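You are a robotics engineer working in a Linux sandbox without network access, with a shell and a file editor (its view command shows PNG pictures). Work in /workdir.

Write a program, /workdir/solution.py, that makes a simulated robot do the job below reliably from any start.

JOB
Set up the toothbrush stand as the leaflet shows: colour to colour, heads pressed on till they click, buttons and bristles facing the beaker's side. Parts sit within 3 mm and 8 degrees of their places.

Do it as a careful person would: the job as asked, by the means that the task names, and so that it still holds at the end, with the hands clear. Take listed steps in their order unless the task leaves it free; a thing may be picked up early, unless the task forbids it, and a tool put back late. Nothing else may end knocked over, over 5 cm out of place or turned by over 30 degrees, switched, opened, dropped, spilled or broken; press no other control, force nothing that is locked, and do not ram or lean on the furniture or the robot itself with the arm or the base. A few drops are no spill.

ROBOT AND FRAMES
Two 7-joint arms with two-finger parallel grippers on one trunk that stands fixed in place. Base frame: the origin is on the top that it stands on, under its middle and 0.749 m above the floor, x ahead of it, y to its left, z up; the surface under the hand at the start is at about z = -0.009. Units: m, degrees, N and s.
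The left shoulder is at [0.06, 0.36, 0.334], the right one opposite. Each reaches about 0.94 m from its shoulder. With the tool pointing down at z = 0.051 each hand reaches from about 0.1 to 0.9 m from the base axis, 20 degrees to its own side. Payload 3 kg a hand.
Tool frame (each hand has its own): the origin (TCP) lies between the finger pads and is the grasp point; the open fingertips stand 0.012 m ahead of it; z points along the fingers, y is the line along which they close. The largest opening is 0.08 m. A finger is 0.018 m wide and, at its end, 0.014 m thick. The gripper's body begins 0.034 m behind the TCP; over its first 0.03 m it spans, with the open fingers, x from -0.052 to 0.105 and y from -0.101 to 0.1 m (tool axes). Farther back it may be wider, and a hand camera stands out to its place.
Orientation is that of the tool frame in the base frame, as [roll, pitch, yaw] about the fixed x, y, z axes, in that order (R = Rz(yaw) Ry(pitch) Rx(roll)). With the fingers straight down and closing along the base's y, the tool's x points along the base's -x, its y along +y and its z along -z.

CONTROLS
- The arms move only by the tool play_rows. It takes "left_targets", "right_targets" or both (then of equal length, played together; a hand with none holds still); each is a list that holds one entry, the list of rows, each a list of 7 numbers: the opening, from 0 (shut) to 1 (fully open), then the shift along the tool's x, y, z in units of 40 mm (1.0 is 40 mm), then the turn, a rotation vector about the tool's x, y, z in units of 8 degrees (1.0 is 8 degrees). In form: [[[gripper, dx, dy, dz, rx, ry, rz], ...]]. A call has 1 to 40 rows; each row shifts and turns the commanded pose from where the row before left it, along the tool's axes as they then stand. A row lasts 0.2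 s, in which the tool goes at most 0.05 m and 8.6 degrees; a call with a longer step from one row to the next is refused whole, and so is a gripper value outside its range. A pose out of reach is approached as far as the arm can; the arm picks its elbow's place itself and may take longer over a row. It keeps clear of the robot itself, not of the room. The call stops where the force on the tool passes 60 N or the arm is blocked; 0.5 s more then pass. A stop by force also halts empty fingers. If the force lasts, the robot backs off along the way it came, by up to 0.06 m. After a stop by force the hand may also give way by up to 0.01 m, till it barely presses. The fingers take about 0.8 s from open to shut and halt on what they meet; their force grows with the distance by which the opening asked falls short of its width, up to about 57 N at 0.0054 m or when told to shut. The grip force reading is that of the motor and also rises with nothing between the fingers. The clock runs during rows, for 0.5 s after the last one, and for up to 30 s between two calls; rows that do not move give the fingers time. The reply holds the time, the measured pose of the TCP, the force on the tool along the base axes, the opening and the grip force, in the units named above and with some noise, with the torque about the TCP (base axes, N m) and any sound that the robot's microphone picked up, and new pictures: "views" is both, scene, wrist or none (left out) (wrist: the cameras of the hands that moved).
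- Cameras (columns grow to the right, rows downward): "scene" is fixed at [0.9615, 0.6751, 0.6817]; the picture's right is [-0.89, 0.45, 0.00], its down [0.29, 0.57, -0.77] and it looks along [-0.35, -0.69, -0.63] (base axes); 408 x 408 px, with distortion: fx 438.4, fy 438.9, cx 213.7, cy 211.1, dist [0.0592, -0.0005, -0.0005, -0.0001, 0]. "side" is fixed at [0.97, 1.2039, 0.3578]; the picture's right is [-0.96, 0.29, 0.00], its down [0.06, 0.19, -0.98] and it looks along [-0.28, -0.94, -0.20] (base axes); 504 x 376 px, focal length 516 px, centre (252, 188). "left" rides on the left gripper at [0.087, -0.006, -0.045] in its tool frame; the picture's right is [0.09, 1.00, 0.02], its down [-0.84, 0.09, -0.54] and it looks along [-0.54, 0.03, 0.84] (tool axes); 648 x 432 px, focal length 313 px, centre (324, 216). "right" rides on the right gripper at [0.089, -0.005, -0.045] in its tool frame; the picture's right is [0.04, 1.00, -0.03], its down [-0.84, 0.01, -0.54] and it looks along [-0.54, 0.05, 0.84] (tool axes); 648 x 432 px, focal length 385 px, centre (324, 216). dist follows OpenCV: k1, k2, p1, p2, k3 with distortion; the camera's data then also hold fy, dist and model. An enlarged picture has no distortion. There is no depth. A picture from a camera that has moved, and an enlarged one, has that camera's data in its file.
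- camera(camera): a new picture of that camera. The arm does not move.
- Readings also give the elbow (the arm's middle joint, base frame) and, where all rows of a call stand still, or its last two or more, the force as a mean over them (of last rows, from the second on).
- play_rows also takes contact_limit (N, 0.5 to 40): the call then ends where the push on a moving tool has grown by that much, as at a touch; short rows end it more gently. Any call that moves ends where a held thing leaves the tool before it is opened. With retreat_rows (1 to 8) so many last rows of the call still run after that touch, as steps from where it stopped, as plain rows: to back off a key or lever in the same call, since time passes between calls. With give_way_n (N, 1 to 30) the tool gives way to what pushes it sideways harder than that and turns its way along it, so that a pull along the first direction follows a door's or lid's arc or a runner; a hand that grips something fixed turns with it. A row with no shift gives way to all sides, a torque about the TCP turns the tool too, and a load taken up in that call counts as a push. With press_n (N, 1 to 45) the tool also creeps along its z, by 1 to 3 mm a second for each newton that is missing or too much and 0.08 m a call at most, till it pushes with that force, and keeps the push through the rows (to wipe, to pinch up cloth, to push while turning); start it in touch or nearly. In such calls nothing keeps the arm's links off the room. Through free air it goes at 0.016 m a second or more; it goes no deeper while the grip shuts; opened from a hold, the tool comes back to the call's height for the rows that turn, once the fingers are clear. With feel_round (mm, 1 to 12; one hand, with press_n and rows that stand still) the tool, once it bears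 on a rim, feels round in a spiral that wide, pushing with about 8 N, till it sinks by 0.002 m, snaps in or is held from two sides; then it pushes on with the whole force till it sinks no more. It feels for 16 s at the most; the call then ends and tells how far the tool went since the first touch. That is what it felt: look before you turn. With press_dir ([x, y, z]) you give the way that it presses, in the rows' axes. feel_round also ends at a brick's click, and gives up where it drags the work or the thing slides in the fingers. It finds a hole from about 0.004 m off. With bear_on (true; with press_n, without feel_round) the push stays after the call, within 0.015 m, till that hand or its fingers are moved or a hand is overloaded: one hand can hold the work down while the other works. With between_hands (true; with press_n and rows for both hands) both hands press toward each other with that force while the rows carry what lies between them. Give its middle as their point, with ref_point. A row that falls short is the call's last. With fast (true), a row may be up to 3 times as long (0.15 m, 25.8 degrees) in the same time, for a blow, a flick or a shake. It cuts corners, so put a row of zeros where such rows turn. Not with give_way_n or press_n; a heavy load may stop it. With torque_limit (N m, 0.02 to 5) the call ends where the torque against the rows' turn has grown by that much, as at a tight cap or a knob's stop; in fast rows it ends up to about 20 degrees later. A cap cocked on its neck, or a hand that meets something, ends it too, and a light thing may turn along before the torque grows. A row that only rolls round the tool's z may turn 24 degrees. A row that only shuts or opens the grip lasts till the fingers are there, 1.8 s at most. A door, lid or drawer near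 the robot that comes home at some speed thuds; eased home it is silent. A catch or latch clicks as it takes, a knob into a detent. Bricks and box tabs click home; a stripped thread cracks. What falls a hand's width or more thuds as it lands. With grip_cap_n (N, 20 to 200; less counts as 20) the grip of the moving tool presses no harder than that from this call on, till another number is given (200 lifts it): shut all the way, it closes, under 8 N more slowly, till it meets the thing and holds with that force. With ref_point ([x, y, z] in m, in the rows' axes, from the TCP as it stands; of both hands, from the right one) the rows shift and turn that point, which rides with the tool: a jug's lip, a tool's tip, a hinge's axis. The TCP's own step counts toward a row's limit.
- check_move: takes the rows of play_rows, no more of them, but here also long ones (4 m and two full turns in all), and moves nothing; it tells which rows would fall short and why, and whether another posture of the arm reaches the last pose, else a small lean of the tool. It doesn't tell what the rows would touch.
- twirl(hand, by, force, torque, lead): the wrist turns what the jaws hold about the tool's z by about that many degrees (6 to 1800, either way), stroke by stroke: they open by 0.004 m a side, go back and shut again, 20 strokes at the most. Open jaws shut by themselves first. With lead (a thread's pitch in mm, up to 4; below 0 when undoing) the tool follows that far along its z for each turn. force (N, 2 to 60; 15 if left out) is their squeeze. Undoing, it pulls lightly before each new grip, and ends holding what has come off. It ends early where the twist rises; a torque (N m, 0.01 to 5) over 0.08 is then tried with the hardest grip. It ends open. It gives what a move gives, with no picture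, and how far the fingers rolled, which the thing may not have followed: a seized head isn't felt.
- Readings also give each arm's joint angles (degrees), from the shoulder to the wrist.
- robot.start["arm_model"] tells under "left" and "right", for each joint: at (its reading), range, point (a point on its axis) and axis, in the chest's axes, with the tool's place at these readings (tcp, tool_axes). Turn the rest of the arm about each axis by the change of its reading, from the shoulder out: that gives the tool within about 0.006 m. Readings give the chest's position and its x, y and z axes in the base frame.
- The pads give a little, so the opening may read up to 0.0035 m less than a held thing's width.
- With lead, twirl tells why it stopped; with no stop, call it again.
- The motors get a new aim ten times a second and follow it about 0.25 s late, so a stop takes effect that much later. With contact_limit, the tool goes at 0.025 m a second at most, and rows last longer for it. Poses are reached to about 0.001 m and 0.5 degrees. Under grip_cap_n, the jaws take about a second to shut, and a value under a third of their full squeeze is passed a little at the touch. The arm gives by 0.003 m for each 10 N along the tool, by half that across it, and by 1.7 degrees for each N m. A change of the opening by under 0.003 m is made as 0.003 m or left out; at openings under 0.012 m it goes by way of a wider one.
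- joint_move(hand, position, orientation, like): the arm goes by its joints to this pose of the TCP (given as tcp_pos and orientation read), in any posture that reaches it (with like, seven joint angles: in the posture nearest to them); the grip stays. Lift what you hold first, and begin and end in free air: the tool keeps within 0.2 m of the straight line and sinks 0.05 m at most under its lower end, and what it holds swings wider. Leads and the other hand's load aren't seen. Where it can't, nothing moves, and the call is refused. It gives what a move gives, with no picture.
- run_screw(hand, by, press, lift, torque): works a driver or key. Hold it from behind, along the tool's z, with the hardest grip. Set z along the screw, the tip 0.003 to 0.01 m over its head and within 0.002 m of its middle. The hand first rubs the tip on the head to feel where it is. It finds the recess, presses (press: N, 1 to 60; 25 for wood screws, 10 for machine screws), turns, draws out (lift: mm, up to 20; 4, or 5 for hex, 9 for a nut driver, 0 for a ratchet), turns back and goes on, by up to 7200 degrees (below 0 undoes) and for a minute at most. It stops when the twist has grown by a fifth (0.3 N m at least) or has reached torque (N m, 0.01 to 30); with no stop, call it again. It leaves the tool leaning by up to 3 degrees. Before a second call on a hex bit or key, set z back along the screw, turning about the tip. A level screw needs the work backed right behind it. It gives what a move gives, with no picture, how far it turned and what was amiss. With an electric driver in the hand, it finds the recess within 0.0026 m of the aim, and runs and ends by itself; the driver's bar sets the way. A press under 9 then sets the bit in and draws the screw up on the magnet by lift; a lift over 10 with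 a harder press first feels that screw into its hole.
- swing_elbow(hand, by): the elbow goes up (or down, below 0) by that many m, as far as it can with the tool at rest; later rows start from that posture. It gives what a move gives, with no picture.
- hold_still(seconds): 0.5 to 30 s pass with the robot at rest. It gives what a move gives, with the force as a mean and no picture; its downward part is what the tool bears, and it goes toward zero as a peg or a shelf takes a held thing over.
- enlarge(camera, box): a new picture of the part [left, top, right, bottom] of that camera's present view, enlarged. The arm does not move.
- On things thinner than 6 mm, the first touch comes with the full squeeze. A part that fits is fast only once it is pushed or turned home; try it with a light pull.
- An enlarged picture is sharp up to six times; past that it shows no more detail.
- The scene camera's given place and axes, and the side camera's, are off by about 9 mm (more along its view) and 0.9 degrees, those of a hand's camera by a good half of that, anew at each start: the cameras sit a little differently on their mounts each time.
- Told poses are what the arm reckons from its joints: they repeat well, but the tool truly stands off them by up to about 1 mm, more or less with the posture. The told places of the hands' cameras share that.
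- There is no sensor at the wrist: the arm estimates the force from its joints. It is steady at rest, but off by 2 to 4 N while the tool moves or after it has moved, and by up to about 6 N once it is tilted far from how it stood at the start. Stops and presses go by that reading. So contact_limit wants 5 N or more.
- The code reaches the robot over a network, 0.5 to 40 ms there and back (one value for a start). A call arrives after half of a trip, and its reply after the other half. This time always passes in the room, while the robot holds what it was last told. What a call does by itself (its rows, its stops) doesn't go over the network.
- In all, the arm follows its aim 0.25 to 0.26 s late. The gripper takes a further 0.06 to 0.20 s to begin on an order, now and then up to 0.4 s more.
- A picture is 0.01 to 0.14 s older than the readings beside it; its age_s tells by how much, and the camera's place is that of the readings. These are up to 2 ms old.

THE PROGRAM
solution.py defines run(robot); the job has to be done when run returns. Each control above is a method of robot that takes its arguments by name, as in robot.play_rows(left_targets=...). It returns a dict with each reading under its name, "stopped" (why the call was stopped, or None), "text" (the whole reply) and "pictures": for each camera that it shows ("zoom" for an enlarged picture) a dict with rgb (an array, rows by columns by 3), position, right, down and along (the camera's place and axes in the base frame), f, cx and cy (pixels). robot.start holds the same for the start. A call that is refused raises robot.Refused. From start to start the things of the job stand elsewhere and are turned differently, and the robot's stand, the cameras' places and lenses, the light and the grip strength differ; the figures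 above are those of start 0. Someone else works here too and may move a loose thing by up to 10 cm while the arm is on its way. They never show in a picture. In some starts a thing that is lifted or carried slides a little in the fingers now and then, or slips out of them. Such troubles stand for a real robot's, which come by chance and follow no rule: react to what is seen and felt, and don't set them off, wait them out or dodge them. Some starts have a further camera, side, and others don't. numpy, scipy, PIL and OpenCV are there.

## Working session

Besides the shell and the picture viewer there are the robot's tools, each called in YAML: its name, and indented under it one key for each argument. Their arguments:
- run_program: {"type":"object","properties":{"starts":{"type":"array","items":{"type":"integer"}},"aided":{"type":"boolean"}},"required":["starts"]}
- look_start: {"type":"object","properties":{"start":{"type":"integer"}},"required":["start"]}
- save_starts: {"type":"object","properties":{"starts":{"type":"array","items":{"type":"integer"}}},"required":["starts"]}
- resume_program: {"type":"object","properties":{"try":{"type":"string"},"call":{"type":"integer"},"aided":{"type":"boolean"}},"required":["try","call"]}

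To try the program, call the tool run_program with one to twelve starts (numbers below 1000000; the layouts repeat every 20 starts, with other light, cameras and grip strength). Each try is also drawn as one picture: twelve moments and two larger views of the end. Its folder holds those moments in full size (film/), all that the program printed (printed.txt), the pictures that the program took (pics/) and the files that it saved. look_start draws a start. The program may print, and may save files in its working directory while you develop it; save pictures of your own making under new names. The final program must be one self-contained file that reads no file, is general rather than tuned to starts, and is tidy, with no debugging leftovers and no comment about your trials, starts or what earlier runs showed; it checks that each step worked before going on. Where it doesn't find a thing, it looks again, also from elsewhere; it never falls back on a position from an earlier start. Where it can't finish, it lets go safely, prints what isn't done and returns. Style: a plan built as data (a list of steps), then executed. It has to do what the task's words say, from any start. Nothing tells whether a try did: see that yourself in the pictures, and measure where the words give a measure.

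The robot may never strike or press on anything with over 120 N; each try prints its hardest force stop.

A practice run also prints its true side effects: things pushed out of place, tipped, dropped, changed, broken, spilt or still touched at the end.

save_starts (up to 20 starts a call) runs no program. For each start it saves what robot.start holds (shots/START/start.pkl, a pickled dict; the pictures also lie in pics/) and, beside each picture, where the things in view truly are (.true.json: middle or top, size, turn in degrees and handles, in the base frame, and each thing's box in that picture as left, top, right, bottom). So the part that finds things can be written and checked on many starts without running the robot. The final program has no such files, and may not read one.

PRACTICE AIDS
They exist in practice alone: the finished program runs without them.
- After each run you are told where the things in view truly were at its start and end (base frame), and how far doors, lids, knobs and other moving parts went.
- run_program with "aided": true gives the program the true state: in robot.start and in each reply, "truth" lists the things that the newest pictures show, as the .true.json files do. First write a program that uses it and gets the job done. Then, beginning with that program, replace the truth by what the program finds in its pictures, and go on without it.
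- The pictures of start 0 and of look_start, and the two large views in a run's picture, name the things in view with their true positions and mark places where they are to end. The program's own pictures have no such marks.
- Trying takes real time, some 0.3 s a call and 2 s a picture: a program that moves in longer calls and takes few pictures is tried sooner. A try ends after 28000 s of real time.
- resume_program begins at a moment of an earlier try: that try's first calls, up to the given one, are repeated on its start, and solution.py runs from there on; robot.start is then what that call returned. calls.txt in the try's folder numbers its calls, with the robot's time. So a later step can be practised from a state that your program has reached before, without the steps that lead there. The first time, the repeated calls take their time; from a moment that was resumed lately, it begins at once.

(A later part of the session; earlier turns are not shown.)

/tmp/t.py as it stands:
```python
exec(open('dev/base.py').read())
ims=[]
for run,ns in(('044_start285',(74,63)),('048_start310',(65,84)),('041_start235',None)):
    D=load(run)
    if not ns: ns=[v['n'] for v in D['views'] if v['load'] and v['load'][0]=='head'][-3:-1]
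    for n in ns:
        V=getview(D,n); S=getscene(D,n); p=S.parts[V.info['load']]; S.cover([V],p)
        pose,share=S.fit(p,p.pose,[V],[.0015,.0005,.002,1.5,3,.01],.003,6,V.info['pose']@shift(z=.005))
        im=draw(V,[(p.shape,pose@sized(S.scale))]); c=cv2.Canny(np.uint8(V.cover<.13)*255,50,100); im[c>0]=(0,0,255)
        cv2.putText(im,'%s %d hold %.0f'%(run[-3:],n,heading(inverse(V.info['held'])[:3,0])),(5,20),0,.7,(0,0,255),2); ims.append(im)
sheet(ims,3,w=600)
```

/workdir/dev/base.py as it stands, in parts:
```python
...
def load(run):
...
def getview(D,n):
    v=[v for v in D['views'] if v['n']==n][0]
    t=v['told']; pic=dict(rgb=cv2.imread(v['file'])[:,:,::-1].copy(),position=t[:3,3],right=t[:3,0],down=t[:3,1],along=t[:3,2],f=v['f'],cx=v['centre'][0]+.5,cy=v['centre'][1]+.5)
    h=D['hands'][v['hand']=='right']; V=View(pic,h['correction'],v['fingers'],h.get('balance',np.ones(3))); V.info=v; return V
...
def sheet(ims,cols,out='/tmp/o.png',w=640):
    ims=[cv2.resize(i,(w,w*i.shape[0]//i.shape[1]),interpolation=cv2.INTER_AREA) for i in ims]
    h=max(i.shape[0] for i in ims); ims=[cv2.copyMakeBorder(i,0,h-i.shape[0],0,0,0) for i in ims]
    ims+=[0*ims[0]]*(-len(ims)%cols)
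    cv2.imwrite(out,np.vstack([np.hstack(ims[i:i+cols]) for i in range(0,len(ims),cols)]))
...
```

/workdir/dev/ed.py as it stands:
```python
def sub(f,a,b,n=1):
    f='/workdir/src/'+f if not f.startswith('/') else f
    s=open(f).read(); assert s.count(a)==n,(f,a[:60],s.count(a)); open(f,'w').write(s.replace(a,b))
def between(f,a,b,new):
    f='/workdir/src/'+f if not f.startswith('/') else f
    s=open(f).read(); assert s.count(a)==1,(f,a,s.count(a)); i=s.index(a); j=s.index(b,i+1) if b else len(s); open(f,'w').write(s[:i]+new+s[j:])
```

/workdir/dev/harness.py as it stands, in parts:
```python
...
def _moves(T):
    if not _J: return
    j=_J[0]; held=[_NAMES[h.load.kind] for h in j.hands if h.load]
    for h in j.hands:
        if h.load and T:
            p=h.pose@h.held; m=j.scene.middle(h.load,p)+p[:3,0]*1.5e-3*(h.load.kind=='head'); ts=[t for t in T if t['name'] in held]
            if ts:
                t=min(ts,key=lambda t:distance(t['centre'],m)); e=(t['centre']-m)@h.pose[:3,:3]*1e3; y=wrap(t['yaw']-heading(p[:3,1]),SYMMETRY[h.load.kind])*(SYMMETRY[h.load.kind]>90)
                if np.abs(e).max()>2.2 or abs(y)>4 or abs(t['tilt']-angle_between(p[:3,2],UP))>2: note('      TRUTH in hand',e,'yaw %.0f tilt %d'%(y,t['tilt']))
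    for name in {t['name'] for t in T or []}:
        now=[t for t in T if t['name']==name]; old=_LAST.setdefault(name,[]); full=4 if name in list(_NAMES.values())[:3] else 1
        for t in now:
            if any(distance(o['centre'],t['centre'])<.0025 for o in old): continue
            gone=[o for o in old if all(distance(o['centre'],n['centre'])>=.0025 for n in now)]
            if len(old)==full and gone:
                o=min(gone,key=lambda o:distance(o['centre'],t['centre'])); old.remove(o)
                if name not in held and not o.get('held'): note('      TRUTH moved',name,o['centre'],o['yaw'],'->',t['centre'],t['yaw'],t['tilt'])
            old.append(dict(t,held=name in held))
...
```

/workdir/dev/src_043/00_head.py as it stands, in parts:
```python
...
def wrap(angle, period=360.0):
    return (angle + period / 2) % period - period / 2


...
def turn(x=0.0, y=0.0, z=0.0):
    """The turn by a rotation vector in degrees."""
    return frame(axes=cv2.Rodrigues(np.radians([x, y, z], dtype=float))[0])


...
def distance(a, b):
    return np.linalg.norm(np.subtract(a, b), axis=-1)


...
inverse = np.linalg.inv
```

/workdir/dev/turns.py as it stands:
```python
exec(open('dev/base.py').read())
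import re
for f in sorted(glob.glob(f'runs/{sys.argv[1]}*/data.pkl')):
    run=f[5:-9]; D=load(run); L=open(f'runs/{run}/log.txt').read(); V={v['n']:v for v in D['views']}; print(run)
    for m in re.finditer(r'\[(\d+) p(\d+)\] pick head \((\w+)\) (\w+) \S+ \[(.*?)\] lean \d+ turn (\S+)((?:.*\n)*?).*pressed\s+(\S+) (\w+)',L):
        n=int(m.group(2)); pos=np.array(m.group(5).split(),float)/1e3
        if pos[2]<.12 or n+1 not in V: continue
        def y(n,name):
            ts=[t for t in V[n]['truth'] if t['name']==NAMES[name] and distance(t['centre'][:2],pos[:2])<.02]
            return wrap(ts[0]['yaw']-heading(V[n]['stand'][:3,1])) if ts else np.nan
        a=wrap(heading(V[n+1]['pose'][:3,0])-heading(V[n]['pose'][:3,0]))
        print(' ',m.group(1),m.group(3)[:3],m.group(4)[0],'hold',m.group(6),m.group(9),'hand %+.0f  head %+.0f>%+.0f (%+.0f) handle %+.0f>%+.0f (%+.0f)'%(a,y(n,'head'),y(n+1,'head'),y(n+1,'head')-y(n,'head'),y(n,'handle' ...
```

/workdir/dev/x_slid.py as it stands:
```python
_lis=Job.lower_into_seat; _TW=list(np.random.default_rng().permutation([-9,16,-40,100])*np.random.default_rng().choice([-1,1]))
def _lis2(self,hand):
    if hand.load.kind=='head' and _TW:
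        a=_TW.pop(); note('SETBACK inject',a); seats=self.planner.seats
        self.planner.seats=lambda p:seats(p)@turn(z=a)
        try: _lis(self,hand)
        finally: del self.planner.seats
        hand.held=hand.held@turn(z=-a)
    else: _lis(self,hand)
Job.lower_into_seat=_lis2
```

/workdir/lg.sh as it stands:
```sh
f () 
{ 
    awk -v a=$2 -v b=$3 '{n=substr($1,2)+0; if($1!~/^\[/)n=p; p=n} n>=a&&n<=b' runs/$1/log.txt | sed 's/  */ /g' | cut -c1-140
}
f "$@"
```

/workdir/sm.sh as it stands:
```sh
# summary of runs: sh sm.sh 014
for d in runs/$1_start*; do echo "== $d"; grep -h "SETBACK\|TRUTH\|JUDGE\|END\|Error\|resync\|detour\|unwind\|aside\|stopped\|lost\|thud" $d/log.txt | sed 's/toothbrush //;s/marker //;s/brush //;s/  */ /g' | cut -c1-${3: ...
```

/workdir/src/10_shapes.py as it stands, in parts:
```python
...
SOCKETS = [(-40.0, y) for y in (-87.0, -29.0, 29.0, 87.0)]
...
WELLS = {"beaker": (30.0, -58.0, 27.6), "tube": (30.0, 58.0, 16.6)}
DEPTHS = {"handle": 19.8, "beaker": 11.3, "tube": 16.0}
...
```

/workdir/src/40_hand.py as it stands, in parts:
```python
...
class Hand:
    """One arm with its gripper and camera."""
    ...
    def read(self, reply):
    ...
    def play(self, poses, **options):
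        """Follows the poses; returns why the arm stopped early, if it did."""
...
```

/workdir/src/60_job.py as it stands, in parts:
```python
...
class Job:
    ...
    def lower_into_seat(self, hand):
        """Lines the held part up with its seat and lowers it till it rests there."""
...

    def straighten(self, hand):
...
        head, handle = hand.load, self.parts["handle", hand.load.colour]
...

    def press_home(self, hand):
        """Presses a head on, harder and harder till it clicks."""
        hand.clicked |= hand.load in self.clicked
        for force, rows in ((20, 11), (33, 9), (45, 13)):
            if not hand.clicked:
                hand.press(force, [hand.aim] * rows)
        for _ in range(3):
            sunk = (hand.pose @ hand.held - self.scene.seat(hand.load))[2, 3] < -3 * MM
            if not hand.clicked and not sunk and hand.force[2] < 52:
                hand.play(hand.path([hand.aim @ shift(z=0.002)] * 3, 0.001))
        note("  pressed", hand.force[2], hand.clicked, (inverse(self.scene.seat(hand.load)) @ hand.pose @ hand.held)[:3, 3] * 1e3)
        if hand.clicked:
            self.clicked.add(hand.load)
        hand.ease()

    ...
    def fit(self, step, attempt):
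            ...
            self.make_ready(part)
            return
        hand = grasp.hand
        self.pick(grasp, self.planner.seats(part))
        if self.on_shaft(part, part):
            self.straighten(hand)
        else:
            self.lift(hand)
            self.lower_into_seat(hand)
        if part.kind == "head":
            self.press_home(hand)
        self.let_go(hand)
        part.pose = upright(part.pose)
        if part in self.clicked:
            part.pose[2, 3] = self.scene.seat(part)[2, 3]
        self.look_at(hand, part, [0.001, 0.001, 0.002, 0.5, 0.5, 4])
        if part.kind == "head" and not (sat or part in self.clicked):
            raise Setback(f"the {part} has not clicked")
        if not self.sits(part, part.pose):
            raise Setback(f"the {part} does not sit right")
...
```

View /tmp/o.png

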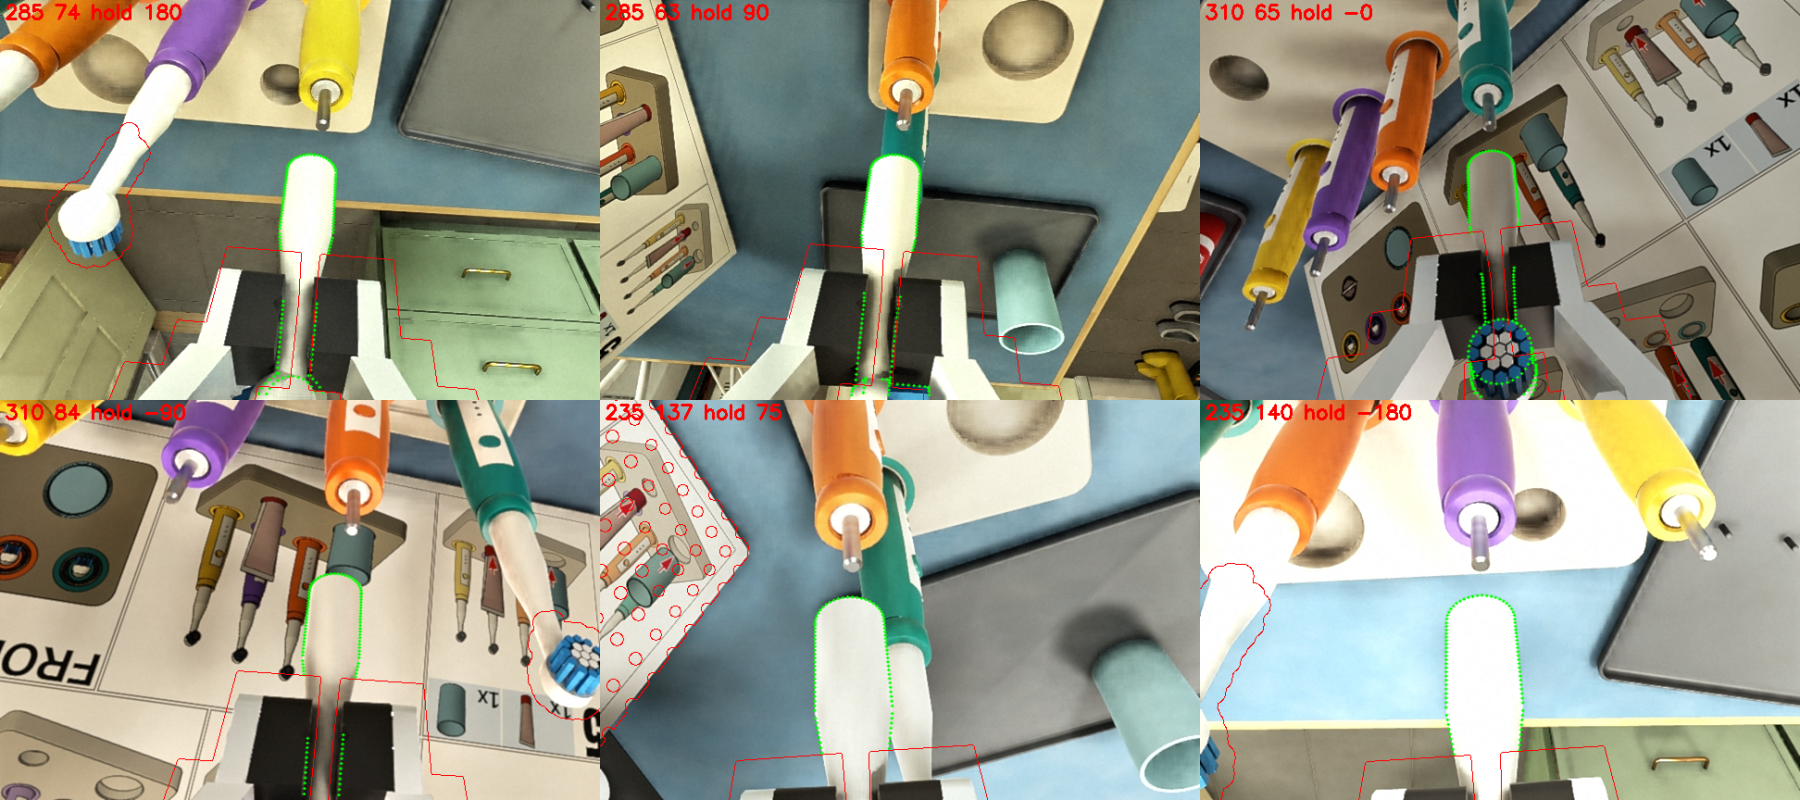

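```bash
cd /workdir && cat > /tmp/e.py <<'E'
exec(open('/workdir/dev/ed.py').read())
F='60_job.py'
between(F,'    def straighten(self, hand):','    def press_home(self, hand):','''    def straighten(self, hand):
        """Lines a held head up with its handle, which turns along with it till the oval socket stops it on either side."""
        head, handle = hand.load, self.parts["handle", hand.load.colour]
        spin = self.spin(head, head.pose)
        stop = np.copysign(SOCKET_PLAY, spin)
        angles = np.r_[np.linspace(spin, -stop, int(abs(spin + stop) / 2.5)), np.linspace(-stop, stop, 16), np.linspace(stop, 0, 9)]
        hand.play([hand.aim @ hand.held @ turn(z=angle - spin) @ inverse(hand.held) for angle in angles])
        handle.pose = handle.pose @ turn(z=-self.spin(handle, handle.pose))

''')
sub(F,'''            self.lower_into_seat(hand)
            if part.kind == "head":
                self.press_home(hand)
''','''            self.lower_into_seat(hand)
        if part.kind == "head":
            self.press_home(hand)
''')
sub('10_shapes.py','''WELLS = {"beaker"''','''SOCKET_PLAY = 30.0
WELLS = {"beaker"''')
E
python3 /tmp/e.py; cat > dev/x_twist3.py <<'E'
def run(robot):
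    h=min((Hand(robot,n) for n in('left','right')),key=lambda h:h.width); h.opening=0
    def say(tag):
        T=robot.camera(camera='scene')['truth']; st=[t for t in T if t['name']=='toothbrush stand'][0]
        r={t['name'][-4:]:wrap(t['yaw']-st['yaw']) for t in T if distance(t['centre'][:2],h.pose[:2,3])<.012}
        print(tag,r.get('head'),r.get('ndle'),st['centre'],st['yaw'],h.force,h.reply.get('heard'),h.reply[h.name+'_wrist_torque']); return r['head']
    spin=say('start'); stop=np.copysign(30,spin); A=h.aim
    for angles in(np.linspace(spin,-stop,int(abs(spin+stop)/2.5)),np.linspace(-stop,stop,16),np.linspace(stop,0,9)):
        h.play([A@turn(z=-(a-spin)) for a in angles]); say(str(angles[-1]))
E
sh build.sh dev/x_twist3.py; grep -h gripped runs/048_start303/log.txt | sed -n '9,40p' | cut -c1-12 | tr '\n' ' '; echo; grep -h gripped runs/048_start310/log.txt | sed -n '9,40p' | cut -c1-12 | tr '\n' ' '
```

```text
[276 p64] gr [308 p67] gr [335 p69] gr [361 p71] gr [386 p73] gr [412 p75] gr [437 p77] gr [463 p79] gr [478 p81] gr [492 p83] gr [506 p85] gr [521 p87] gr [541 p89] gr [562 p92] gr [576 p94] gr [590 p96] gr [604 p98] gr [621 p100] g [647 p103] g [661 p105] g [675 p107] g [689 p109] g [705 p111] g [722 p113] g [740 p116] g [763 p119] g [777 p121] g 
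[279 p64] gr [308 p67] gr [329 p69] gr [352 p71] gr [377 p73] gr [402 p75] gr [431 p77] gr [453 p79] gr [472 p81] gr [489 p83] gr [519 p86] gr [544 p88] gr [569 p90] gr [583 p92] gr [602 p94] gr [623 p97] gr [641 p99] gr [661 p102] g [681 p106] g [698 p108] g [715 p110] g [735 p114] g [749 p116] g [763 p118] g [783 p122] g [799 p124] g [821 p128] g [839 p130] g [878 p134] g [898 p137] g [922 p142] g [946 p146] g 
```

resume_program:
  try: "048_start303"
  call: 308
  aided: true

```text
start 303: the program ran to its end; ended at 472 s after 10 calls; force stops 0; side effects: brush head2 is still touched; picture: runs/049_start303/film.png
truly, at the start (base frame, m): toothbrush stand middle [0.517, -0.116, 0.005], turned 120.0 degrees; toothbrush handle middle [0.564, -0.448, 0.069], turned 144.0 degrees; marker ring middle [0.45, 0.299, -0.004], turned 51.0 degrees; toothbrush handle middle [0.531, -0.353, 0.069], turned 150.0 degrees; marker ring middle [0.417, 0.246, 0.0], turned 40.0 degrees; toothbrush handle middle [0.496, -0.461, 0.069], turned 143.0 degrees; marker ring middle [0.578, 0.304, -0.004], turned -89.0 degrees; toothbrush handle middle [0.475, -0.347, 0.069], turned 44.0 degrees; marker ring middle [0.648, 0.175, 0.0], turned -43.0 degrees; rinsing beaker middle [0.643, -0.359, 0.033], turned -151.0 degrees; travel toothpaste middle [0.568, 0.096, 0.058], turned 27.0 degrees; brush head middle [0.516, 0.097, 0.031], turned 80.0 degrees; brush head middle [0.496, 0.118, 0.031], turned 136.0 degrees; brush head middle [0.495, 0.17, 0.031], turned 76.0 degrees; brush head middle [0.507, 0.225, 0.031], turned 67.0 degrees; brush head tray middle [0.522, 0.153, 0.0], turned 83.0 degrees
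truly, at the end (base frame, m): toothbrush stand middle [0.517, -0.116, 0.005], turned 120.0 degrees; toothbrush handle middle [0.525, -0.212, 0.074], turned 121.0 degrees; marker ring middle [0.525, -0.212, 0.123], turned 10.0 degrees; toothbrush handle middle [0.497, -0.161, 0.074], turned 117.0 degrees; marker ring middle [0.496, -0.161, 0.123], turned 13.0 degrees; toothbrush handle middle [0.467, -0.11, 0.074], turned 119.0 degrees; marker ring middle [0.468, -0.111, 0.123], turned -128.0 degrees; toothbrush handle middle [0.438, -0.059, 0.074], turned 121.0 degrees; marker ring middle [0.437, -0.059, 0.123], turned -72.0 degrees; rinsing beaker middle [0.643, -0.359, 0.033], turned -151.0 degrees; travel toothpaste middle [0.568, 0.096, 0.058], turned 27.0 degrees; brush head middle [0.516, 0.097, 0.031], turned 80.0 degrees; brush head middle [0.496, 0.118, 0.031], turned 136.0 degrees; brush head middle [0.527, -0.211, 0.163], turned 120.0 degrees; brush head middle [0.507, 0.225, 0.031], turned 67.0 degrees; handle tray middle [0.557, -0.419, -0.003], turned 96.0 degrees
start -101.0 2.0 [0.517, -0.116, 0.005] 120.0 [0.2 0.4 0.7] None [-0.13, 0.04, -0.22]
30.0 30.0 31.0 [0.517, -0.116, 0.005] 120.0 [0.7 0.2 0.1] snap [-0.09, 0.08, 0.07]
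-30.0 -30.0 -29.0 [0.517, -0.116, 0.005] 120.0 [ 1.3  2.  -0.7] None [-0.31, 0.03, 0.03]
0.0 0.0 1.0 [0.517, -0.116, 0.005] 120.0 [0.  1.  0.6] None [-0.16, -0.09, -0.2]
```

resume_program:
  try: "048_start303"
  call: 562
  aided: true

```text
start 303: the program ran to its end; ended at 894 s after 9 calls; force stops 0; side effects: brush head3 is still touched; picture: runs/050_start303/film.png
truly, at the start (base frame, m): toothbrush stand middle [0.517, -0.116, 0.005], turned 120.0 degrees; toothbrush handle middle [0.564, -0.448, 0.069], turned 144.0 degrees; marker ring middle [0.45, 0.299, -0.004], turned 51.0 degrees; toothbrush handle middle [0.531, -0.353, 0.069], turned 150.0 degrees; marker ring middle [0.417, 0.246, 0.0], turned 40.0 degrees; toothbrush handle middle [0.496, -0.461, 0.069], turned 143.0 degrees; marker ring middle [0.578, 0.304, -0.004], turned -89.0 degrees; toothbrush handle middle [0.475, -0.347, 0.069], turned 44.0 degrees; marker ring middle [0.648, 0.175, 0.0], turned -43.0 degrees; rinsing beaker middle [0.643, -0.359, 0.033], turned -151.0 degrees; travel toothpaste middle [0.568, 0.096, 0.058], turned 27.0 degrees; brush head middle [0.516, 0.097, 0.031], turned 80.0 degrees; brush head middle [0.496, 0.118, 0.031], turned 136.0 degrees; brush head middle [0.495, 0.17, 0.031], turned 76.0 degrees; brush head middle [0.507, 0.225, 0.031], turned 67.0 degrees; brush head tray middle [0.522, 0.153, 0.0], turned 83.0 degrees
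truly, at the end (base frame, m): toothbrush stand middle [0.517, -0.116, 0.005], turned 120.0 degrees; toothbrush handle middle [0.526, -0.212, 0.074], turned 91.0 degrees; marker ring middle [0.526, -0.213, 0.123], turned -20.0 degrees; toothbrush handle middle [0.497, -0.161, 0.074], turned 121.0 degrees; marker ring middle [0.497, -0.161, 0.123], turned 18.0 degrees; toothbrush handle middle [0.467, -0.111, 0.074], turned 120.0 degrees; marker ring middle [0.468, -0.111, 0.123], turned -128.0 degrees; toothbrush handle middle [0.438, -0.06, 0.074], turned 121.0 degrees; marker ring middle [0.437, -0.059, 0.123], turned -72.0 degrees; rinsing beaker middle [0.643, -0.359, 0.033], turned -151.0 degrees; travel toothpaste middle [0.568, 0.096, 0.058], turned 27.0 degrees; brush head middle [0.516, 0.097, 0.031], turned 80.0 degrees; brush head middle [0.496, 0.118, 0.031], turned 136.0 degrees; brush head middle [0.527, -0.211, 0.163], turned 136.0 degrees; brush head middle [0.498, -0.16, 0.163], turned 120.0 degrees; leaflet middle [0.204, -0.069, 0.124], turned 95.0 degrees
start -16.0 -3.0 [0.517, -0.116, 0.005] 120.0 [1.2 0.  0.7] None [-0.09, 0.12, 0.12]
30.0 30.0 31.0 [0.517, -0.116, 0.005] 120.0 [-0.2  0.1  1.2] None [-0.1, 0.04, -0.17]
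-30.0 -30.0 -28.0 [0.517, -0.116, 0.005] 120.0 [1.  0.7 1.4] None [-0.05, 0.13, -0.14]
0.0 0.0 1.0 [0.517, -0.116, 0.005] 120.0 [ 0.4  1.4 -1.2] None [-0.13, -0.03, -0.07]
```

resume_program:
  try: "048_start310"
  call: 308
  aided: true

```text
start 310: the program ran to its end; ended at 483 s after 9 calls; force stops 0; side effects: brush head0 is still touched; picture: runs/051_start310/film.png
truly, at the start (base frame, m): toothbrush stand middle [0.453, -0.028, 0.006], turned 121.0 degrees; toothbrush handle middle [0.667, -0.18, 0.065], turned 117.0 degrees; marker ring middle [0.418, 0.302, -0.003], turned 14.0 degrees; toothbrush handle middle [0.696, -0.266, 0.065], turned 66.0 degrees; marker ring middle [0.209, 0.198, 0.001], turned 41.0 degrees; toothbrush handle middle [0.638, -0.338, 0.065], turned -66.0 degrees; marker ring middle [0.321, 0.389, -0.003], turned -59.0 degrees; toothbrush handle middle [0.599, -0.251, 0.065], turned -106.0 degrees; marker ring middle [0.337, 0.22, 0.001], turned 143.0 degrees; rinsing beaker middle [0.717, -0.132, 0.032], turned 55.0 degrees; travel toothpaste middle [0.279, 0.085, 0.054], turned -162.0 degrees; brush head middle [0.372, 0.159, 0.029], turned 143.0 degrees; brush head middle [0.31, 0.171, 0.029], turned 132.0 degrees; brush head middle [0.269, 0.212, 0.029], turned 122.0 degrees; brush head middle [0.242, 0.246, 0.029], turned 132.0 degrees; handle tray middle [0.692, -0.229, -0.001], turned 123.0 degrees
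truly, at the end (base frame, m): toothbrush stand middle [0.406, -0.09, 0.006], turned 121.0 degrees; toothbrush handle middle [0.416, -0.178, 0.069], turned 123.0 degrees; marker ring middle [0.416, -0.178, 0.114], turned -25.0 degrees; toothbrush handle middle [0.389, -0.132, 0.069], turned 120.0 degrees; marker ring middle [0.389, -0.131, 0.114], turned 9.0 degrees; toothbrush handle middle [0.361, -0.087, 0.069], turned 121.0 degrees; marker ring middle [0.361, -0.087, 0.114], turned -145.0 degrees; toothbrush handle middle [0.333, -0.041, 0.069], turned 120.0 degrees; marker ring middle [0.332, -0.041, 0.114], turned 65.0 degrees; rinsing beaker middle [0.717, -0.132, 0.032], turned 55.0 degrees; travel toothpaste middle [0.279, 0.085, 0.054], turned -162.0 degrees; brush head middle [0.417, -0.177, 0.15], turned 121.0 degrees; brush head middle [0.31, 0.171, 0.029], turned 132.0 degrees; brush head middle [0.269, 0.212, 0.029], turned 122.0 degrees; brush head middle [0.242, 0.246, 0.029], turned 132.0 degrees; leaflet middle [0.24, -0.186, 0.126], turned 123.0 degrees
start -40.0 1.0 [0.406, -0.09, 0.006] 121.0 [ 0.  -0.6 -0.8] None [0.25, -0.04, 0.18]
30.0 30.0 32.0 [0.406, -0.09, 0.006] 121.0 [ 1.6 -0.5  0.7] snap [0.2, 0.26, 0.09]
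-30.0 -30.0 -28.0 [0.406, -0.09, 0.006] 121.0 [-0.5 -0.6  0. ] None [0.16, -0.11, 0.15]
0.0 0.0 2.0 [0.406, -0.09, 0.006] 121.0 [-0.7  1.3 -0.4] None [-0.21, -0.06, -0.01]
```

```bash
cd /workdir && sed -i 's/SOCKET_PLAY = 30.0/SOCKET_PLAY = 31.0/' src/10_shapes.py && sh build.sh dev/x_slid.py
```

```text
(no output)
```

run_program:
  starts: [285,306,317]
  aided: true

```text
start 285: the program ran to its end; ended at 704 s after 474 calls; force stops 0; side effects: none; picture: runs/052_start285/film.png
truly, at the start (base frame, m): toothbrush stand middle [0.521, 0.111, 0.012], turned 93.0 degrees; toothbrush handle middle [0.469, -0.172, 0.075], turned 85.0 degrees; marker ring middle [0.42, 0.359, 0.007], turned -24.0 degrees; toothbrush handle middle [0.521, -0.178, 0.075], turned -40.0 degrees; marker ring middle [0.638, 0.344, 0.003], turned 5.0 degrees; toothbrush handle middle [0.44, -0.254, 0.075], turned 115.0 degrees; marker ring middle [0.624, 0.516, 0.003], turned 160.0 degrees; toothbrush handle middle [0.545, -0.232, 0.075], turned -95.0 degrees; marker ring middle [0.396, 0.468, 0.007], turned -66.0 degrees; rinsing beaker middle [0.622, -0.202, 0.039], turned -40.0 degrees; travel toothpaste middle [0.527, 0.459, 0.064], turned 44.0 degrees; brush head middle [0.463, 0.288, 0.037], turned 13.0 degrees; brush head middle [0.479, 0.333, 0.037], turned 132.0 degrees; brush head middle [0.478, 0.413, 0.037], turned 75.0 degrees; brush head middle [0.453, 0.448, 0.037], turned 89.0 degrees; handle tray middle [0.549, -0.208, 0.004], turned 91.0 degrees
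truly, at the end (base frame, m): toothbrush stand middle [0.521, 0.111, 0.012], turned 93.0 degrees; toothbrush handle middle [0.486, 0.023, 0.079], turned 93.0 degrees; marker ring middle [0.486, 0.023, 0.128], turned -64.0 degrees; toothbrush handle middle [0.483, 0.08, 0.079], turned 94.0 degrees; marker ring middle [0.483, 0.08, 0.128], turned -21.0 degrees; toothbrush handle middle [0.481, 0.138, 0.079], turned 92.0 degrees; marker ring middle [0.481, 0.138, 0.128], turned 106.0 degrees; toothbrush handle middle [0.476, 0.196, 0.079], turned 94.0 degrees; marker ring middle [0.476, 0.196, 0.128], turned -171.0 degrees; rinsing beaker middle [0.553, 0.055, 0.051], turned 10.0 degrees; travel toothpaste middle [0.548, 0.17, 0.072], turned -87.0 degrees; brush head middle [0.482, 0.138, 0.167], turned 93.0 degrees; brush head middle [0.487, 0.023, 0.167], turned 94.0 degrees; brush head middle [0.484, 0.08, 0.167], turned 93.0 degrees; brush head middle [0.478, 0.196, 0.167], turned 93.0 degrees; hand towel middle [0.365, -0.802, 0.407], its own corners [[0.346, -0.636, 0.264], [0.37, -0.961, 0.264], [0.388, -0.969, 0.266], [0.357, -0.648, 0.266]], 9% lying open
Setback (1x): the head (teal) has not clicked.
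Setback (1x): the head (orange) has not clicked.
Setback (1x): the head (purple) does not sit right.
Setback (1x): the head (yellow) does not sit right.
The toothbrush stand is set up.

start 306: the program ran to its end; ended at 998 s after 632 calls; force stops 0; side effects: none; picture: runs/052_start306/film.png
truly, at the start (base frame, m): toothbrush stand middle [0.511, -0.038, 0.005], turned 88.0 degrees; toothbrush handle middle [0.527, -0.311, 0.071], turned 101.0 degrees; marker ring middle [0.516, 0.245, -0.001], turned 1.0 degrees; toothbrush handle middle [0.5, -0.393, 0.071], turned 6.0 degrees; marker ring middle [0.621, 0.332, -0.005], turned -146.0 degrees; toothbrush handle middle [0.455, -0.272, 0.071], turned -139.0 degrees; marker ring middle [0.714, 0.274, -0.005], turned -104.0 degrees; toothbrush handle middle [0.425, -0.382, 0.071], turned -148.0 degrees; marker ring middle [0.454, 0.188, -0.001], turned 97.0 degrees; rinsing beaker middle [0.596, -0.408, 0.033], turned -174.0 degrees; travel toothpaste middle [0.458, 0.351, 0.055], turned 101.0 degrees; brush head middle [0.544, 0.142, 0.03], turned 101.0 degrees; brush head middle [0.541, 0.191, 0.03], turned 114.0 degrees; brush head middle [0.574, 0.21, 0.03], turned 64.0 degrees; brush head middle [0.57, 0.262, 0.03], turned 108.0 degrees; brush head tray middle [0.563, 0.206, -0.002], turned 86.0 degrees
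truly, at the end (base frame, m): toothbrush stand middle [0.511, -0.038, 0.005], turned 88.0 degrees; toothbrush handle middle [0.466, -0.128, 0.075], turned 88.0 degrees; marker ring middle [0.466, -0.128, 0.126], turned -38.0 degrees; toothbrush handle middle [0.469, -0.068, 0.075], turned 88.0 degrees; marker ring middle [0.469, -0.068, 0.126], turned 168.0 degrees; toothbrush handle middle [0.471, -0.007, 0.075], turned 88.0 degrees; marker ring middle [0.472, -0.007, 0.126], turned -133.0 degrees; toothbrush handle middle [0.473, 0.054, 0.075], turned 89.0 degrees; marker ring middle [0.473, 0.054, 0.126], turned 77.0 degrees; rinsing beaker middle [0.444, -0.385, 0.022], turned -168.0 degrees; travel toothpaste middle [0.544, 0.021, 0.067], turned 89.0 degrees; brush head middle [0.468, -0.128, 0.167], turned 88.0 degrees; brush head middle [0.471, -0.068, 0.167], turned 88.0 degrees; brush head middle [0.475, 0.054, 0.167], turned 88.0 degrees; brush head middle [0.473, -0.007, 0.167], turned 88.0 degrees
Setback (1x): the head (teal) has not clicked.
Setback (1x): the head (orange) does not sit right.
Setback (1x): the head (purple) does not sit right.
Setback (1x): the head (yellow) has not clicked.
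Setback (1x): a part is out of place.
Setback (1x): the right arm stopped in row 4 (right hand): the held thing left the tool; the commanded pose is now the measured one.
Setback (1x): a hand is not free.
Setback (2x): the beaker is not found.
Setback (1x): the beaker is not where it was.
Not done: fit beaker

start 317: the program crashed; ended at 365 s after 250 calls; force stops 0; side effects: none; picture: runs/052_start317/film.png
truly, at the start (base frame, m): toothbrush stand middle [0.491, 0.053, 0.004], turned 78.0 degrees; toothbrush handle middle [0.522, -0.166, 0.064], turned -34.0 degrees; marker ring middle [0.421, 0.32, -0.002], turned 118.0 degrees; toothbrush handle middle [0.49, -0.31, 0.064], turned 98.0 degrees; marker ring middle [0.616, 0.426, -0.002], turned -57.0 degrees; toothbrush handle middle [0.443, -0.278, 0.064], turned -126.0 degrees; marker ring middle [0.429, 0.396, -0.002], turned 139.0 degrees; toothbrush handle middle [0.449, -0.193, 0.064], turned -119.0 degrees; marker ring middle [0.601, 0.496, -0.005], turned 65.0 degrees; rinsing beaker middle [0.587, -0.282, 0.03], turned -61.0 degrees; travel toothpaste middle [0.467, 0.316, 0.053], turned -52.0 degrees; brush head middle [0.514, 0.272, 0.027], turned 103.0 degrees; brush head middle [0.528, 0.34, 0.027], turned 114.0 degrees; brush head middle [0.53, 0.374, 0.027], turned 40.0 degrees; brush head middle [0.528, 0.45, 0.027], turned 98.0 degrees; handle tray middle [0.515, -0.239, -0.004], turned 88.0 degrees
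truly, at the end (base frame, m): toothbrush stand middle [0.504, 0.116, 0.004], turned 78.0 degrees; toothbrush handle middle [0.448, 0.043, 0.068], turned 79.0 degrees; marker ring middle [0.421, 0.32, -0.002], turned 118.0 degrees; toothbrush handle middle [0.46, 0.097, 0.068], turned 76.0 degrees; marker ring middle [0.616, 0.426, -0.002], turned -57.0 degrees; toothbrush handle middle [0.472, 0.151, 0.068], turned 78.0 degrees; marker ring middle [0.429, 0.396, -0.002], turned 139.0 degrees; toothbrush handle middle [0.483, 0.205, 0.068], turned 78.0 degrees; marker ring middle [0.601, 0.496, -0.005], turned 65.0 degrees; rinsing beaker middle [0.587, -0.282, 0.03], turned -61.0 degrees; travel toothpaste middle [0.467, 0.316, 0.053], turned -52.0 degrees; brush head middle [0.514, 0.272, 0.027], turned 103.0 degrees; brush head middle [0.528, 0.34, 0.027], turned 114.0 degrees; brush head middle [0.53, 0.374, 0.027], turned 40.0 degrees; brush head middle [0.528, 0.45, 0.027], turned 98.0 degrees; hand towel middle [0.321, -0.818, 0.399], its own corners [[0.332, -0.646, 0.26], [0.301, -0.973, 0.255], [0.312, -0.991, 0.259], [0.336, -0.667, 0.254]], 8% lying open
Traceback (most recent call last):
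  File "solution.py", line 2161, in run
    try: _run(r)
         ~~~~^^^
  File "solution.py", line 2073, in run
    undone = job.execute(PLAN)
  File "solution.py", line 2050, in execute
    getattr(self, step.action)(step, self.attempts[step])
    ~~~~~~~~~~~~~~~~~~~~~~~~~~^^^^^^^^^^^^^^^^^^^^^^^^^^^
  File "solution.py", line 1987, in inspect
    views.append(hand.picture(np.concatenate([scene.on_stand(border(*STAND_HALF)), *map(scene.skin, seated)]), 0.01))
                 ~~~~~~~~~~~~^^^^^^^^^^^^^^^^^^^^^^^^^^^^^^^^^^^^^^^^^^^^^^^^^^^^^^^^^^^^^^^^^^^^^^^^^^^^^^^^^^^^^^^
  File "solution.py", line 2138, in _pic2
    v=_pic(self,*a); j=_J[0]
  File "solution.py", line 1198, in picture
    reply = self.robot.enlarge(camera=self.name, box=[int(v) for v in (*low, *low + span)])
  File "solution.py", line 2128, in f
    if rep.get('pictures'): s.pics+=1; s.truth=rep.get('truth'); _moves(s.truth)
                                                                 ~~~~~~^^^^^^^^^
  File "solution.py", line 2117, in _moves
    if name not in held and not o.get('held'): note('      TRUTH moved',name,o['centre'],o['yaw'],'->',t['centre'],t['yaw'],t['tilt'])
                                                                                         ~^^^^^^^
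KeyError: 'yaw'
```

```bash
cd /workdir && python3 dev/turns.py 052; sed -i "s#f<'runs/036'#f<'runs/048'#" /tmp/t.py; grep -h "in hand 0" runs/052_start285/log.txt | sed 's/  */ /g' | cut -c1-50 | head -14;  sh sm.sh 052 3 160
```

```text
052_start285
  278 tea l hold -0 True hand -100  head +99>+1 (-98) handle -0>-1 (-1)
  324 ora l hold 90 True hand +41  head -41>-0 (+41) handle -0>+1 (+1)
  360 pur l hold 180 True hand -16  head +16>-0 (-16) handle -0>-1 (-1)
  395 yel l hold 180 True hand +9  head -10>-0 (+10) handle -0>+1 (+1)
052_start306
  273 tea r hold 180 True hand +40  head -41>+1 (+42) handle +1>+11 (+10)
  314 ora r hold 180 True hand +8  head -9>-0 (+9) handle -0>-0 (+0)
  353 pur r hold 180 True hand -16  head +16>-0 (-16) handle -1>-0 (+1)
  399 yel l hold -0 True hand -100  head +101>-0 (-101) handle +1>+1 (+0)
  421 tea r hold 180 True hand -2  head +1>-0 (-1) handle +11>-0 (-11)
052_start317
[100 p32] in hand 0.94 [-0.7 0.2 0.2] [ 0. 0.4 -0.
[121 p35] in hand 0.84 [-0.2 -2. -0.1] [-1.1 -0.1 
[140 p38] in hand 0.94 [ 0.3 0. -0.6] [ 0.6 0.2 -0
[158 p41] in hand 0.90 [-0.8 0.1 3.9] [-0.1 0.3 -7
[184 p46] in hand 0.90 [-1. -1.2 -0.3] [-0. 0.5 -0
[202 p49] in hand 0.84 [-0.7 -0.5 -0.3] [-0. -0.2 
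[219 p52] in hand 0.88 [-0.3 -0.4 0.2] [-0.1 0.3 -
[236 p55] in hand 0.93 [-1. -0.5 -0.5] [-0.3 1. 0.
[258 p58] in hand 0.88 [-0.4 0.1 -0.6] [-0.1 0.5 -
[303 p63] in hand 0.83 [ 0.8 -0.3 -0.9] [-0.4 -0.1
[347 p68] in hand 0.86 [ 0.8 0.1 -1.4] [-0.2 0.8 -
[382 p73] in hand 0.88 [-0.1 -0.3 -1.6] [-0.3 0.5 
[439 p80] in hand 0.89 [ 0.5 0.2 -1.2] [ 0.2 -0.9 
[458 p83] in hand 0.86 [-0.2 -0.2 -0.3] [-0.2 0. 0
== runs/052_start285
[25 p7] stopped stopped in row 13 (left hand): the force on the tool changed by as much as was asked; the commanded pose now lies on the row's line, as far alon
[158 p41] TRUTH in hand [-0.3 0.5 4.4] yaw 6 tilt 0
 TRUTH off by 4: handle [0.476, 0.194, 0.116] 99.0 0
[471 p86] JUDGE [1.3 1. ] []
[471 p86] END cpu 38 rss 379 []
== runs/052_start306
[25 p7] stopped stopped in row 12 (left hand): the force on the tool changed by as much as was asked; the commanded pose now lies on the row's line, as far alon
[152 p41] TRUTH in hand [-0.2 -0.2 4.3] yaw 2 tilt 0
 TRUTH off by 4: handle [0.473, 0.053, 0.111] 90.0 0
[629 p132] JUDGE [302.5 88. ] ['beaker [ -96. -285.8 -24.2] y0 t88']
[629 p132] END cpu 58 rss 379 ['beaker']
== runs/052_start317
[25 p7] stopped stopped in row 19 (left hand): the force on the tool changed by as much as was asked; the commanded pose now lies on the row's line, as far alon
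[28 p8] TRUTH moved stand [0.491, 0.053, 0.004] 78.0 -> [0.504, 0.116, 0.004] 78.0 0
[46 p13] SETBACK the stand is not seen clearly
[247 p68] JUDGE [382.1 50. ] ['ring (teal) [ -28.5 277.2 -116.9] y0 t0', 'ring (orange) [ 155. 329.1 -116.9] y0 t0', 'ring (purple) [ -43.5 245. -116.9] y0 t0',
[247 p68] END cpu 34 rss 306 ['ring (teal)', 'ring (orange)', 'ring (purple)', 'ring (yellow)', 'head (teal)', 'head (orange)', 'head (purple)', 'head (yellow)'
```

```bash
cd /workdir && sed -i "s/for name in {t\['name'\] for t in T or \[\]}:/for name in {t['name'] for t in T or [] if 'yaw' in t}:/" dev/harness.py && bash lg.sh 052_start306 435 640 | grep -v -E "sits h|sits r|look h|look r|tray" | head -70
```

```text
[435 p82] follow stand 0.98 [ 0.7 0.2 -0. ] [-0. -0. 0.1]
[435 p82] panel 0.0 0.00
[435 p82] panel 0.0 0.00
[435 p82] panel 0.0 0.00
[435 p82] panel 0.0 0.00
[435 p82] STEP fit beaker None 0 652.6 702.6
[435 p82] sits beaker [ 66.2 -306.3 -13.6] 0.0 0.0 0.0
[455 p83] look beaker 0.97 1.13 [-0.3 -0.3 0.3] [0.1 0.2 0. ]
[456 p83] pick beaker right 1.3 [ 595.4 -408.1 56.6] lean 12 turn -37 open 65.3
[459 p83] gripped 56.8 of 57.5 0.0 
[462 p83] stopped stopped in row 4 (right hand): the held thing left the tool; the commanded pose is now the measured one
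[462 p83] SETBACK the right arm stopped in row 4 (right hand): the held thing left the tool; the commanded pose is now the measured one
[465 p83] STEP fit beaker None 1 652.6 725.9
[465 p83] SETBACK a hand is not free
 TRUTH off by 175: rinsing beaker [0.595, -0.408, 0.033] -174.0 0
[467 p83] STEP fit beaker None 2 652.6 728.5
[470 p84] TRUTH moved rinsing beaker [0.596, -0.408, 0.033] -174.0 -> [0.444, -0.385, 0.022] -168.0 88
[479 p87] follow stand 0.89 [-0.5 -0.3 0. ] [ 0. -0. 0.1]
[491 p91] follow stand 0.93 [-0.4 -0. 0. ] [0. 0. 0.1]
[503 p95] follow stand 0.98 [-0.1 0.1 0. ] [-0. 0. 0.1]
[517 p99] follow stand 0.96 [ 1.1 0.4 -0. ] [-0. 0. 0.1]
[517 p99] SETBACK the beaker is not found
 TRUTH off by 9000: rinsing beaker [0.444, -0.385, 0.022] -168.0 88
[517 p99] STEP fit beaker None 7 810.2 790.2
[531 p103] follow stand 0.85 [-0.3 0.1 0. ] [ 0. -0. 0.]
[531 p103] beaker 0.27 0.10 [ 467.4 -499.9 13.8] 0.04
[531 p103] beaker 0.26 0.50 [ 436.9 -347. 26.2] -0.07
[532 p104] closer 0.29 [ 436.1 -349.4 31.3] -0.05
[544 p108] follow stand 0.94 [-0.4 -0. 0. ] [-0. 0. 0.1]
[544 p108] beaker 0.33 0.92 [ 451.5 -423.2 21.7] 0.04
[545 p109] closer 0.75 [ 452. -423.1 21. ] 0.04
[545 p109] sits beaker [ -77.1 -326.3 13.1] 0.0 0.0 87.5
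[549 p110] look beaker 0.85 0.01 [-0. -0.5 0.1] [-0.1 -1.3 -0. ]
[549 p110] SETBACK the beaker is not where it was
[550 p110] STEP fit beaker None 8 814.7 861.5
[562 p114] follow stand 0.92 [-0.3 0.4 0. ] [ 0. -0. 0.2]
[574 p118] follow stand 0.95 [-0.3 0.1 0. ] [ 0. -0. 0.1]
[574 p118] beaker 0.30 0.93 [ 451.2 -423.3 22.3] 0.03
[575 p119] closer 0.36 [ 451.6 -422.8 21.7] 0.03
[575 p119] beaker 0.28 0.17 [ 427.2 -268.6 22.9] -0.02
[587 p123] follow stand 0.98 [ 0. 0. -0.] [-0. -0. 0.1]
[601 p127] follow stand 0.95 [ 1.2 0.3 -0. ] [ 0. -0. 0.1]
[601 p127] SETBACK the beaker is not found
[601 p127] STEP fit tube None 0 944.5 924.2
[601 p127] sits tube [-97.4 327. -12.4] 13.6 13.6 0.0
[606 p128] look tube 0.96 0.43 [0.4 0.1 0.4] [ 0.2 0.1 -0.5]
[607 p128] pick tube left 0.7 [458.1 351.1 99.3] lean 0 turn 180 open 52.6
[610 p128] gripped 43.2 of 43.5 0.0 
[614 p129] in hand 0.89 [-0. 0. 0.1] [0.3 0.2 1. ] w 43.2
[614 p129] stand 0.93 [ 1.3 -0.1 0. ]
[616 p129] lowered [ 0.9 -1. -0.2] [-1.3 -0.6 -1.6]
[619 p130] look tube 0.90 0.38 [-1.4 1.6 0.7] [0.2 0.1 1. ]
[619 p130] sits tube [-0.6 0.5 0.5] 0.8 0.8 0.2
[619 p130] STEP inspect None None 0 971.3 924.2
[627 p132] follow stand 0.99 [-0.5 0.1 0. ] [-0. 0. 0.1]
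[627 p132] panel 0.0 0.00
[627 p132] panel 0.0 0.00
[627 p132] panel 0.0 0.00
[627 p132] panel 0.0 0.00
[627 p132] look tube 0.87 0.66 [-0.6 -0.5 0.2] [-0.2 -0.1 -0.1]
[627 p132] sits tube [-1.2 0. 0.7] 0.8 0.8 0.1
[629 p132] JUDGE [302.5 88. ] ['beaker [ -96. -285.8 -24.2] y0 t88']
[629 p132] END cpu 58 rss 379 ['beaker']
```

View /workdir/runs/052_start306/film.png

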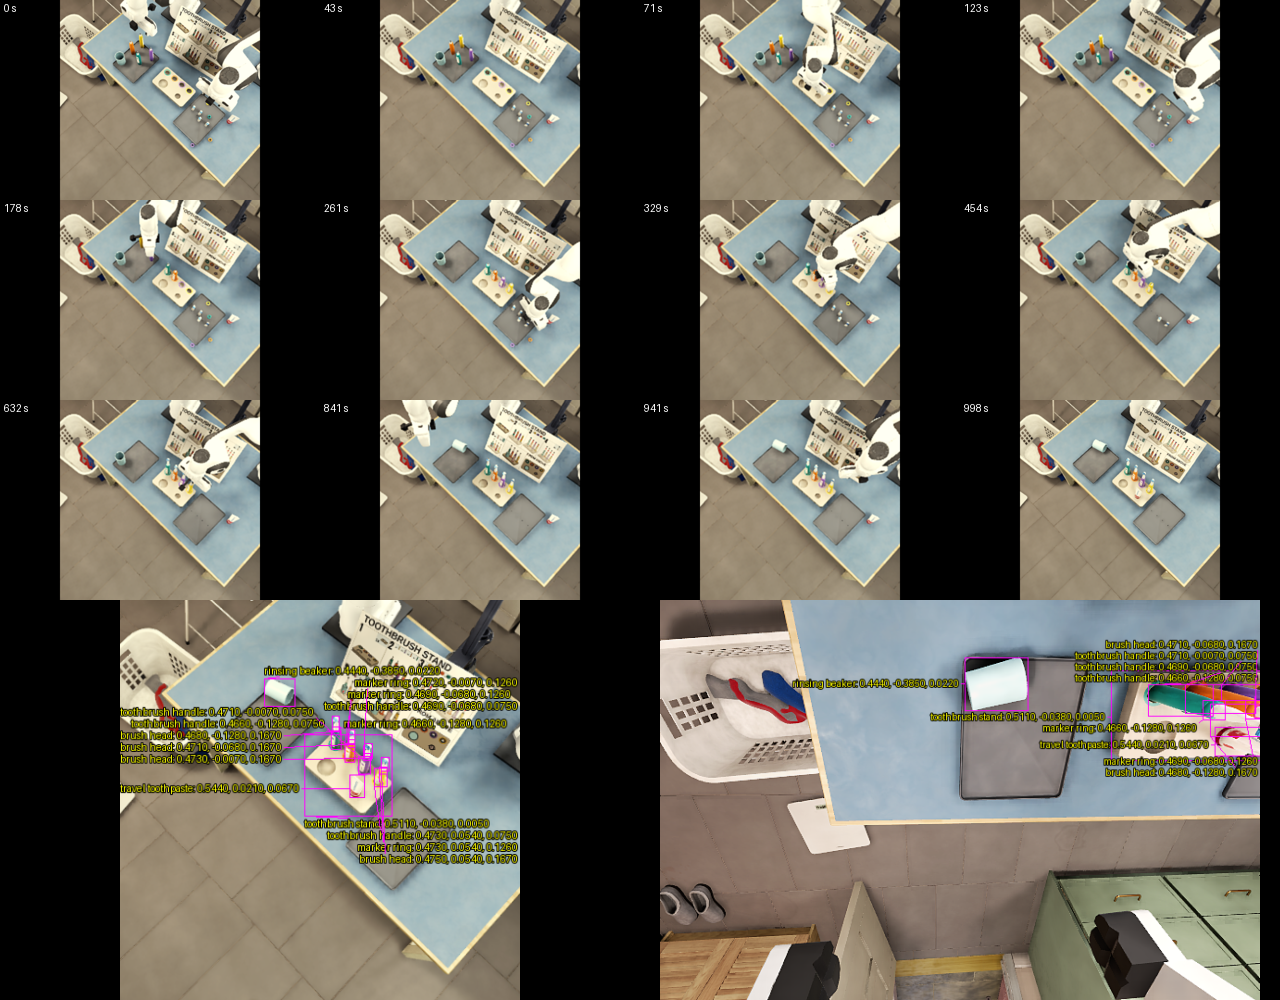

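```bash
cd /workdir && sed -n 459,470p runs/052_start306/calls.txt | cut -c1-260; cat > /tmp/t.py <<'E'
exec(open('dev/base.py').read())
D=load('052_start306')
ims=[getview(D,n).rgb[:,:,::-1] for n in(84,85,86,87,109,110,119)]
for f in sorted(glob.glob('runs/0[34]*/data.pkl')):
    try: E=load(f[5:-9])
    except Exception: continue
    ns=[v['n'] for v in E['views'] if any(t['name']=='rinsing beaker' and t['tilt']>45 for t in v['truth'] or [])]
    if ns: print(f,ns); ims+=[getview(E,n).rgb[:,:,::-1] for n in ns[::max(1,len(ns)//4)][:5]]
sheet(ims[:12],4,w=480)
E
python3 /tmp/t.py; sed -n 1,40p src/30_search.py
```

```text
459 718.9 s play_rows
460 720.5 s play_rows
461 720.6 s check_move
462 722.1 s play_rows
463 723.0 s play_rows
464 723.1 s check_move
465 725.9 s play_rows
466 726.8 s play_rows
467 728.5 s play_rows
468 728.6 s check_move
469 732.5 s play_rows
470 732.6 s enlarge
runs/044_start291/data.pkl [76, 77, 78, 79, 80, 81, 82, 83, 84, 85]


# ---------------------------------------------------------------- searching

class Chart:
    """What several views agree on, as level maps of each paint."""

    def __init__(self, views, low, high, cell):
        self.views, self.cell = views, cell
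        self.low = np.array(low, float)
        self.counts = np.ceil((high - self.low) / cell).astype(int)
        self.clear = [np.float32(view.cover > 2) for view in views]
        self.paints, self.layers = {}, {}

    def layer(self, paint, z):
        key = paint, round(z / self.cell / 2)
        if paint not in self.paints:
            self.paints[paint] = [np.dstack([view.paint(paint) * clear, clear])
                                  for view, clear in zip(self.views, self.clear)]
        if key not in self.layers:
            plane = np.array([[0, self.cell, self.low[0]], [self.cell, 0, self.low[1]], [0, 0, z], [0, 0, 1]])
            total = 0
            for view, image in zip(self.views, self.paints[paint]):
                lens = np.array([[view.f, 0, view.centre[0]], [0, view.f, view.centre[1]], [0, 0, 1]])
                total = total + cv2.warpPerspective(image, lens @ inverse(view.pose)[:3] @ plane,
                                                    tuple(int(n) for n in self.counts[::-1]),
                                                    flags=cv2.INTER_LINEAR | cv2.WARP_INVERSE_MAP)
            self.layers[key] = total[..., 0] / (total[..., 1] + 0.3)
        return self.layers[key]

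    def find(self, looks, scale, placings, count, apart):
        """The best places for a pattern, as pairs (score, pose).

        looks are triples (paint, weight, points in mm); each placing is tried at every cell of the chart.
        """
        rows, columns = self.counts
        best, which = np.full((rows, columns), -9, np.float32), np.zeros((rows, columns), int)
        for k, placing in enumerate(placings):
            score = np.zeros_like(best)
            for paint, weight, points in looks:
```

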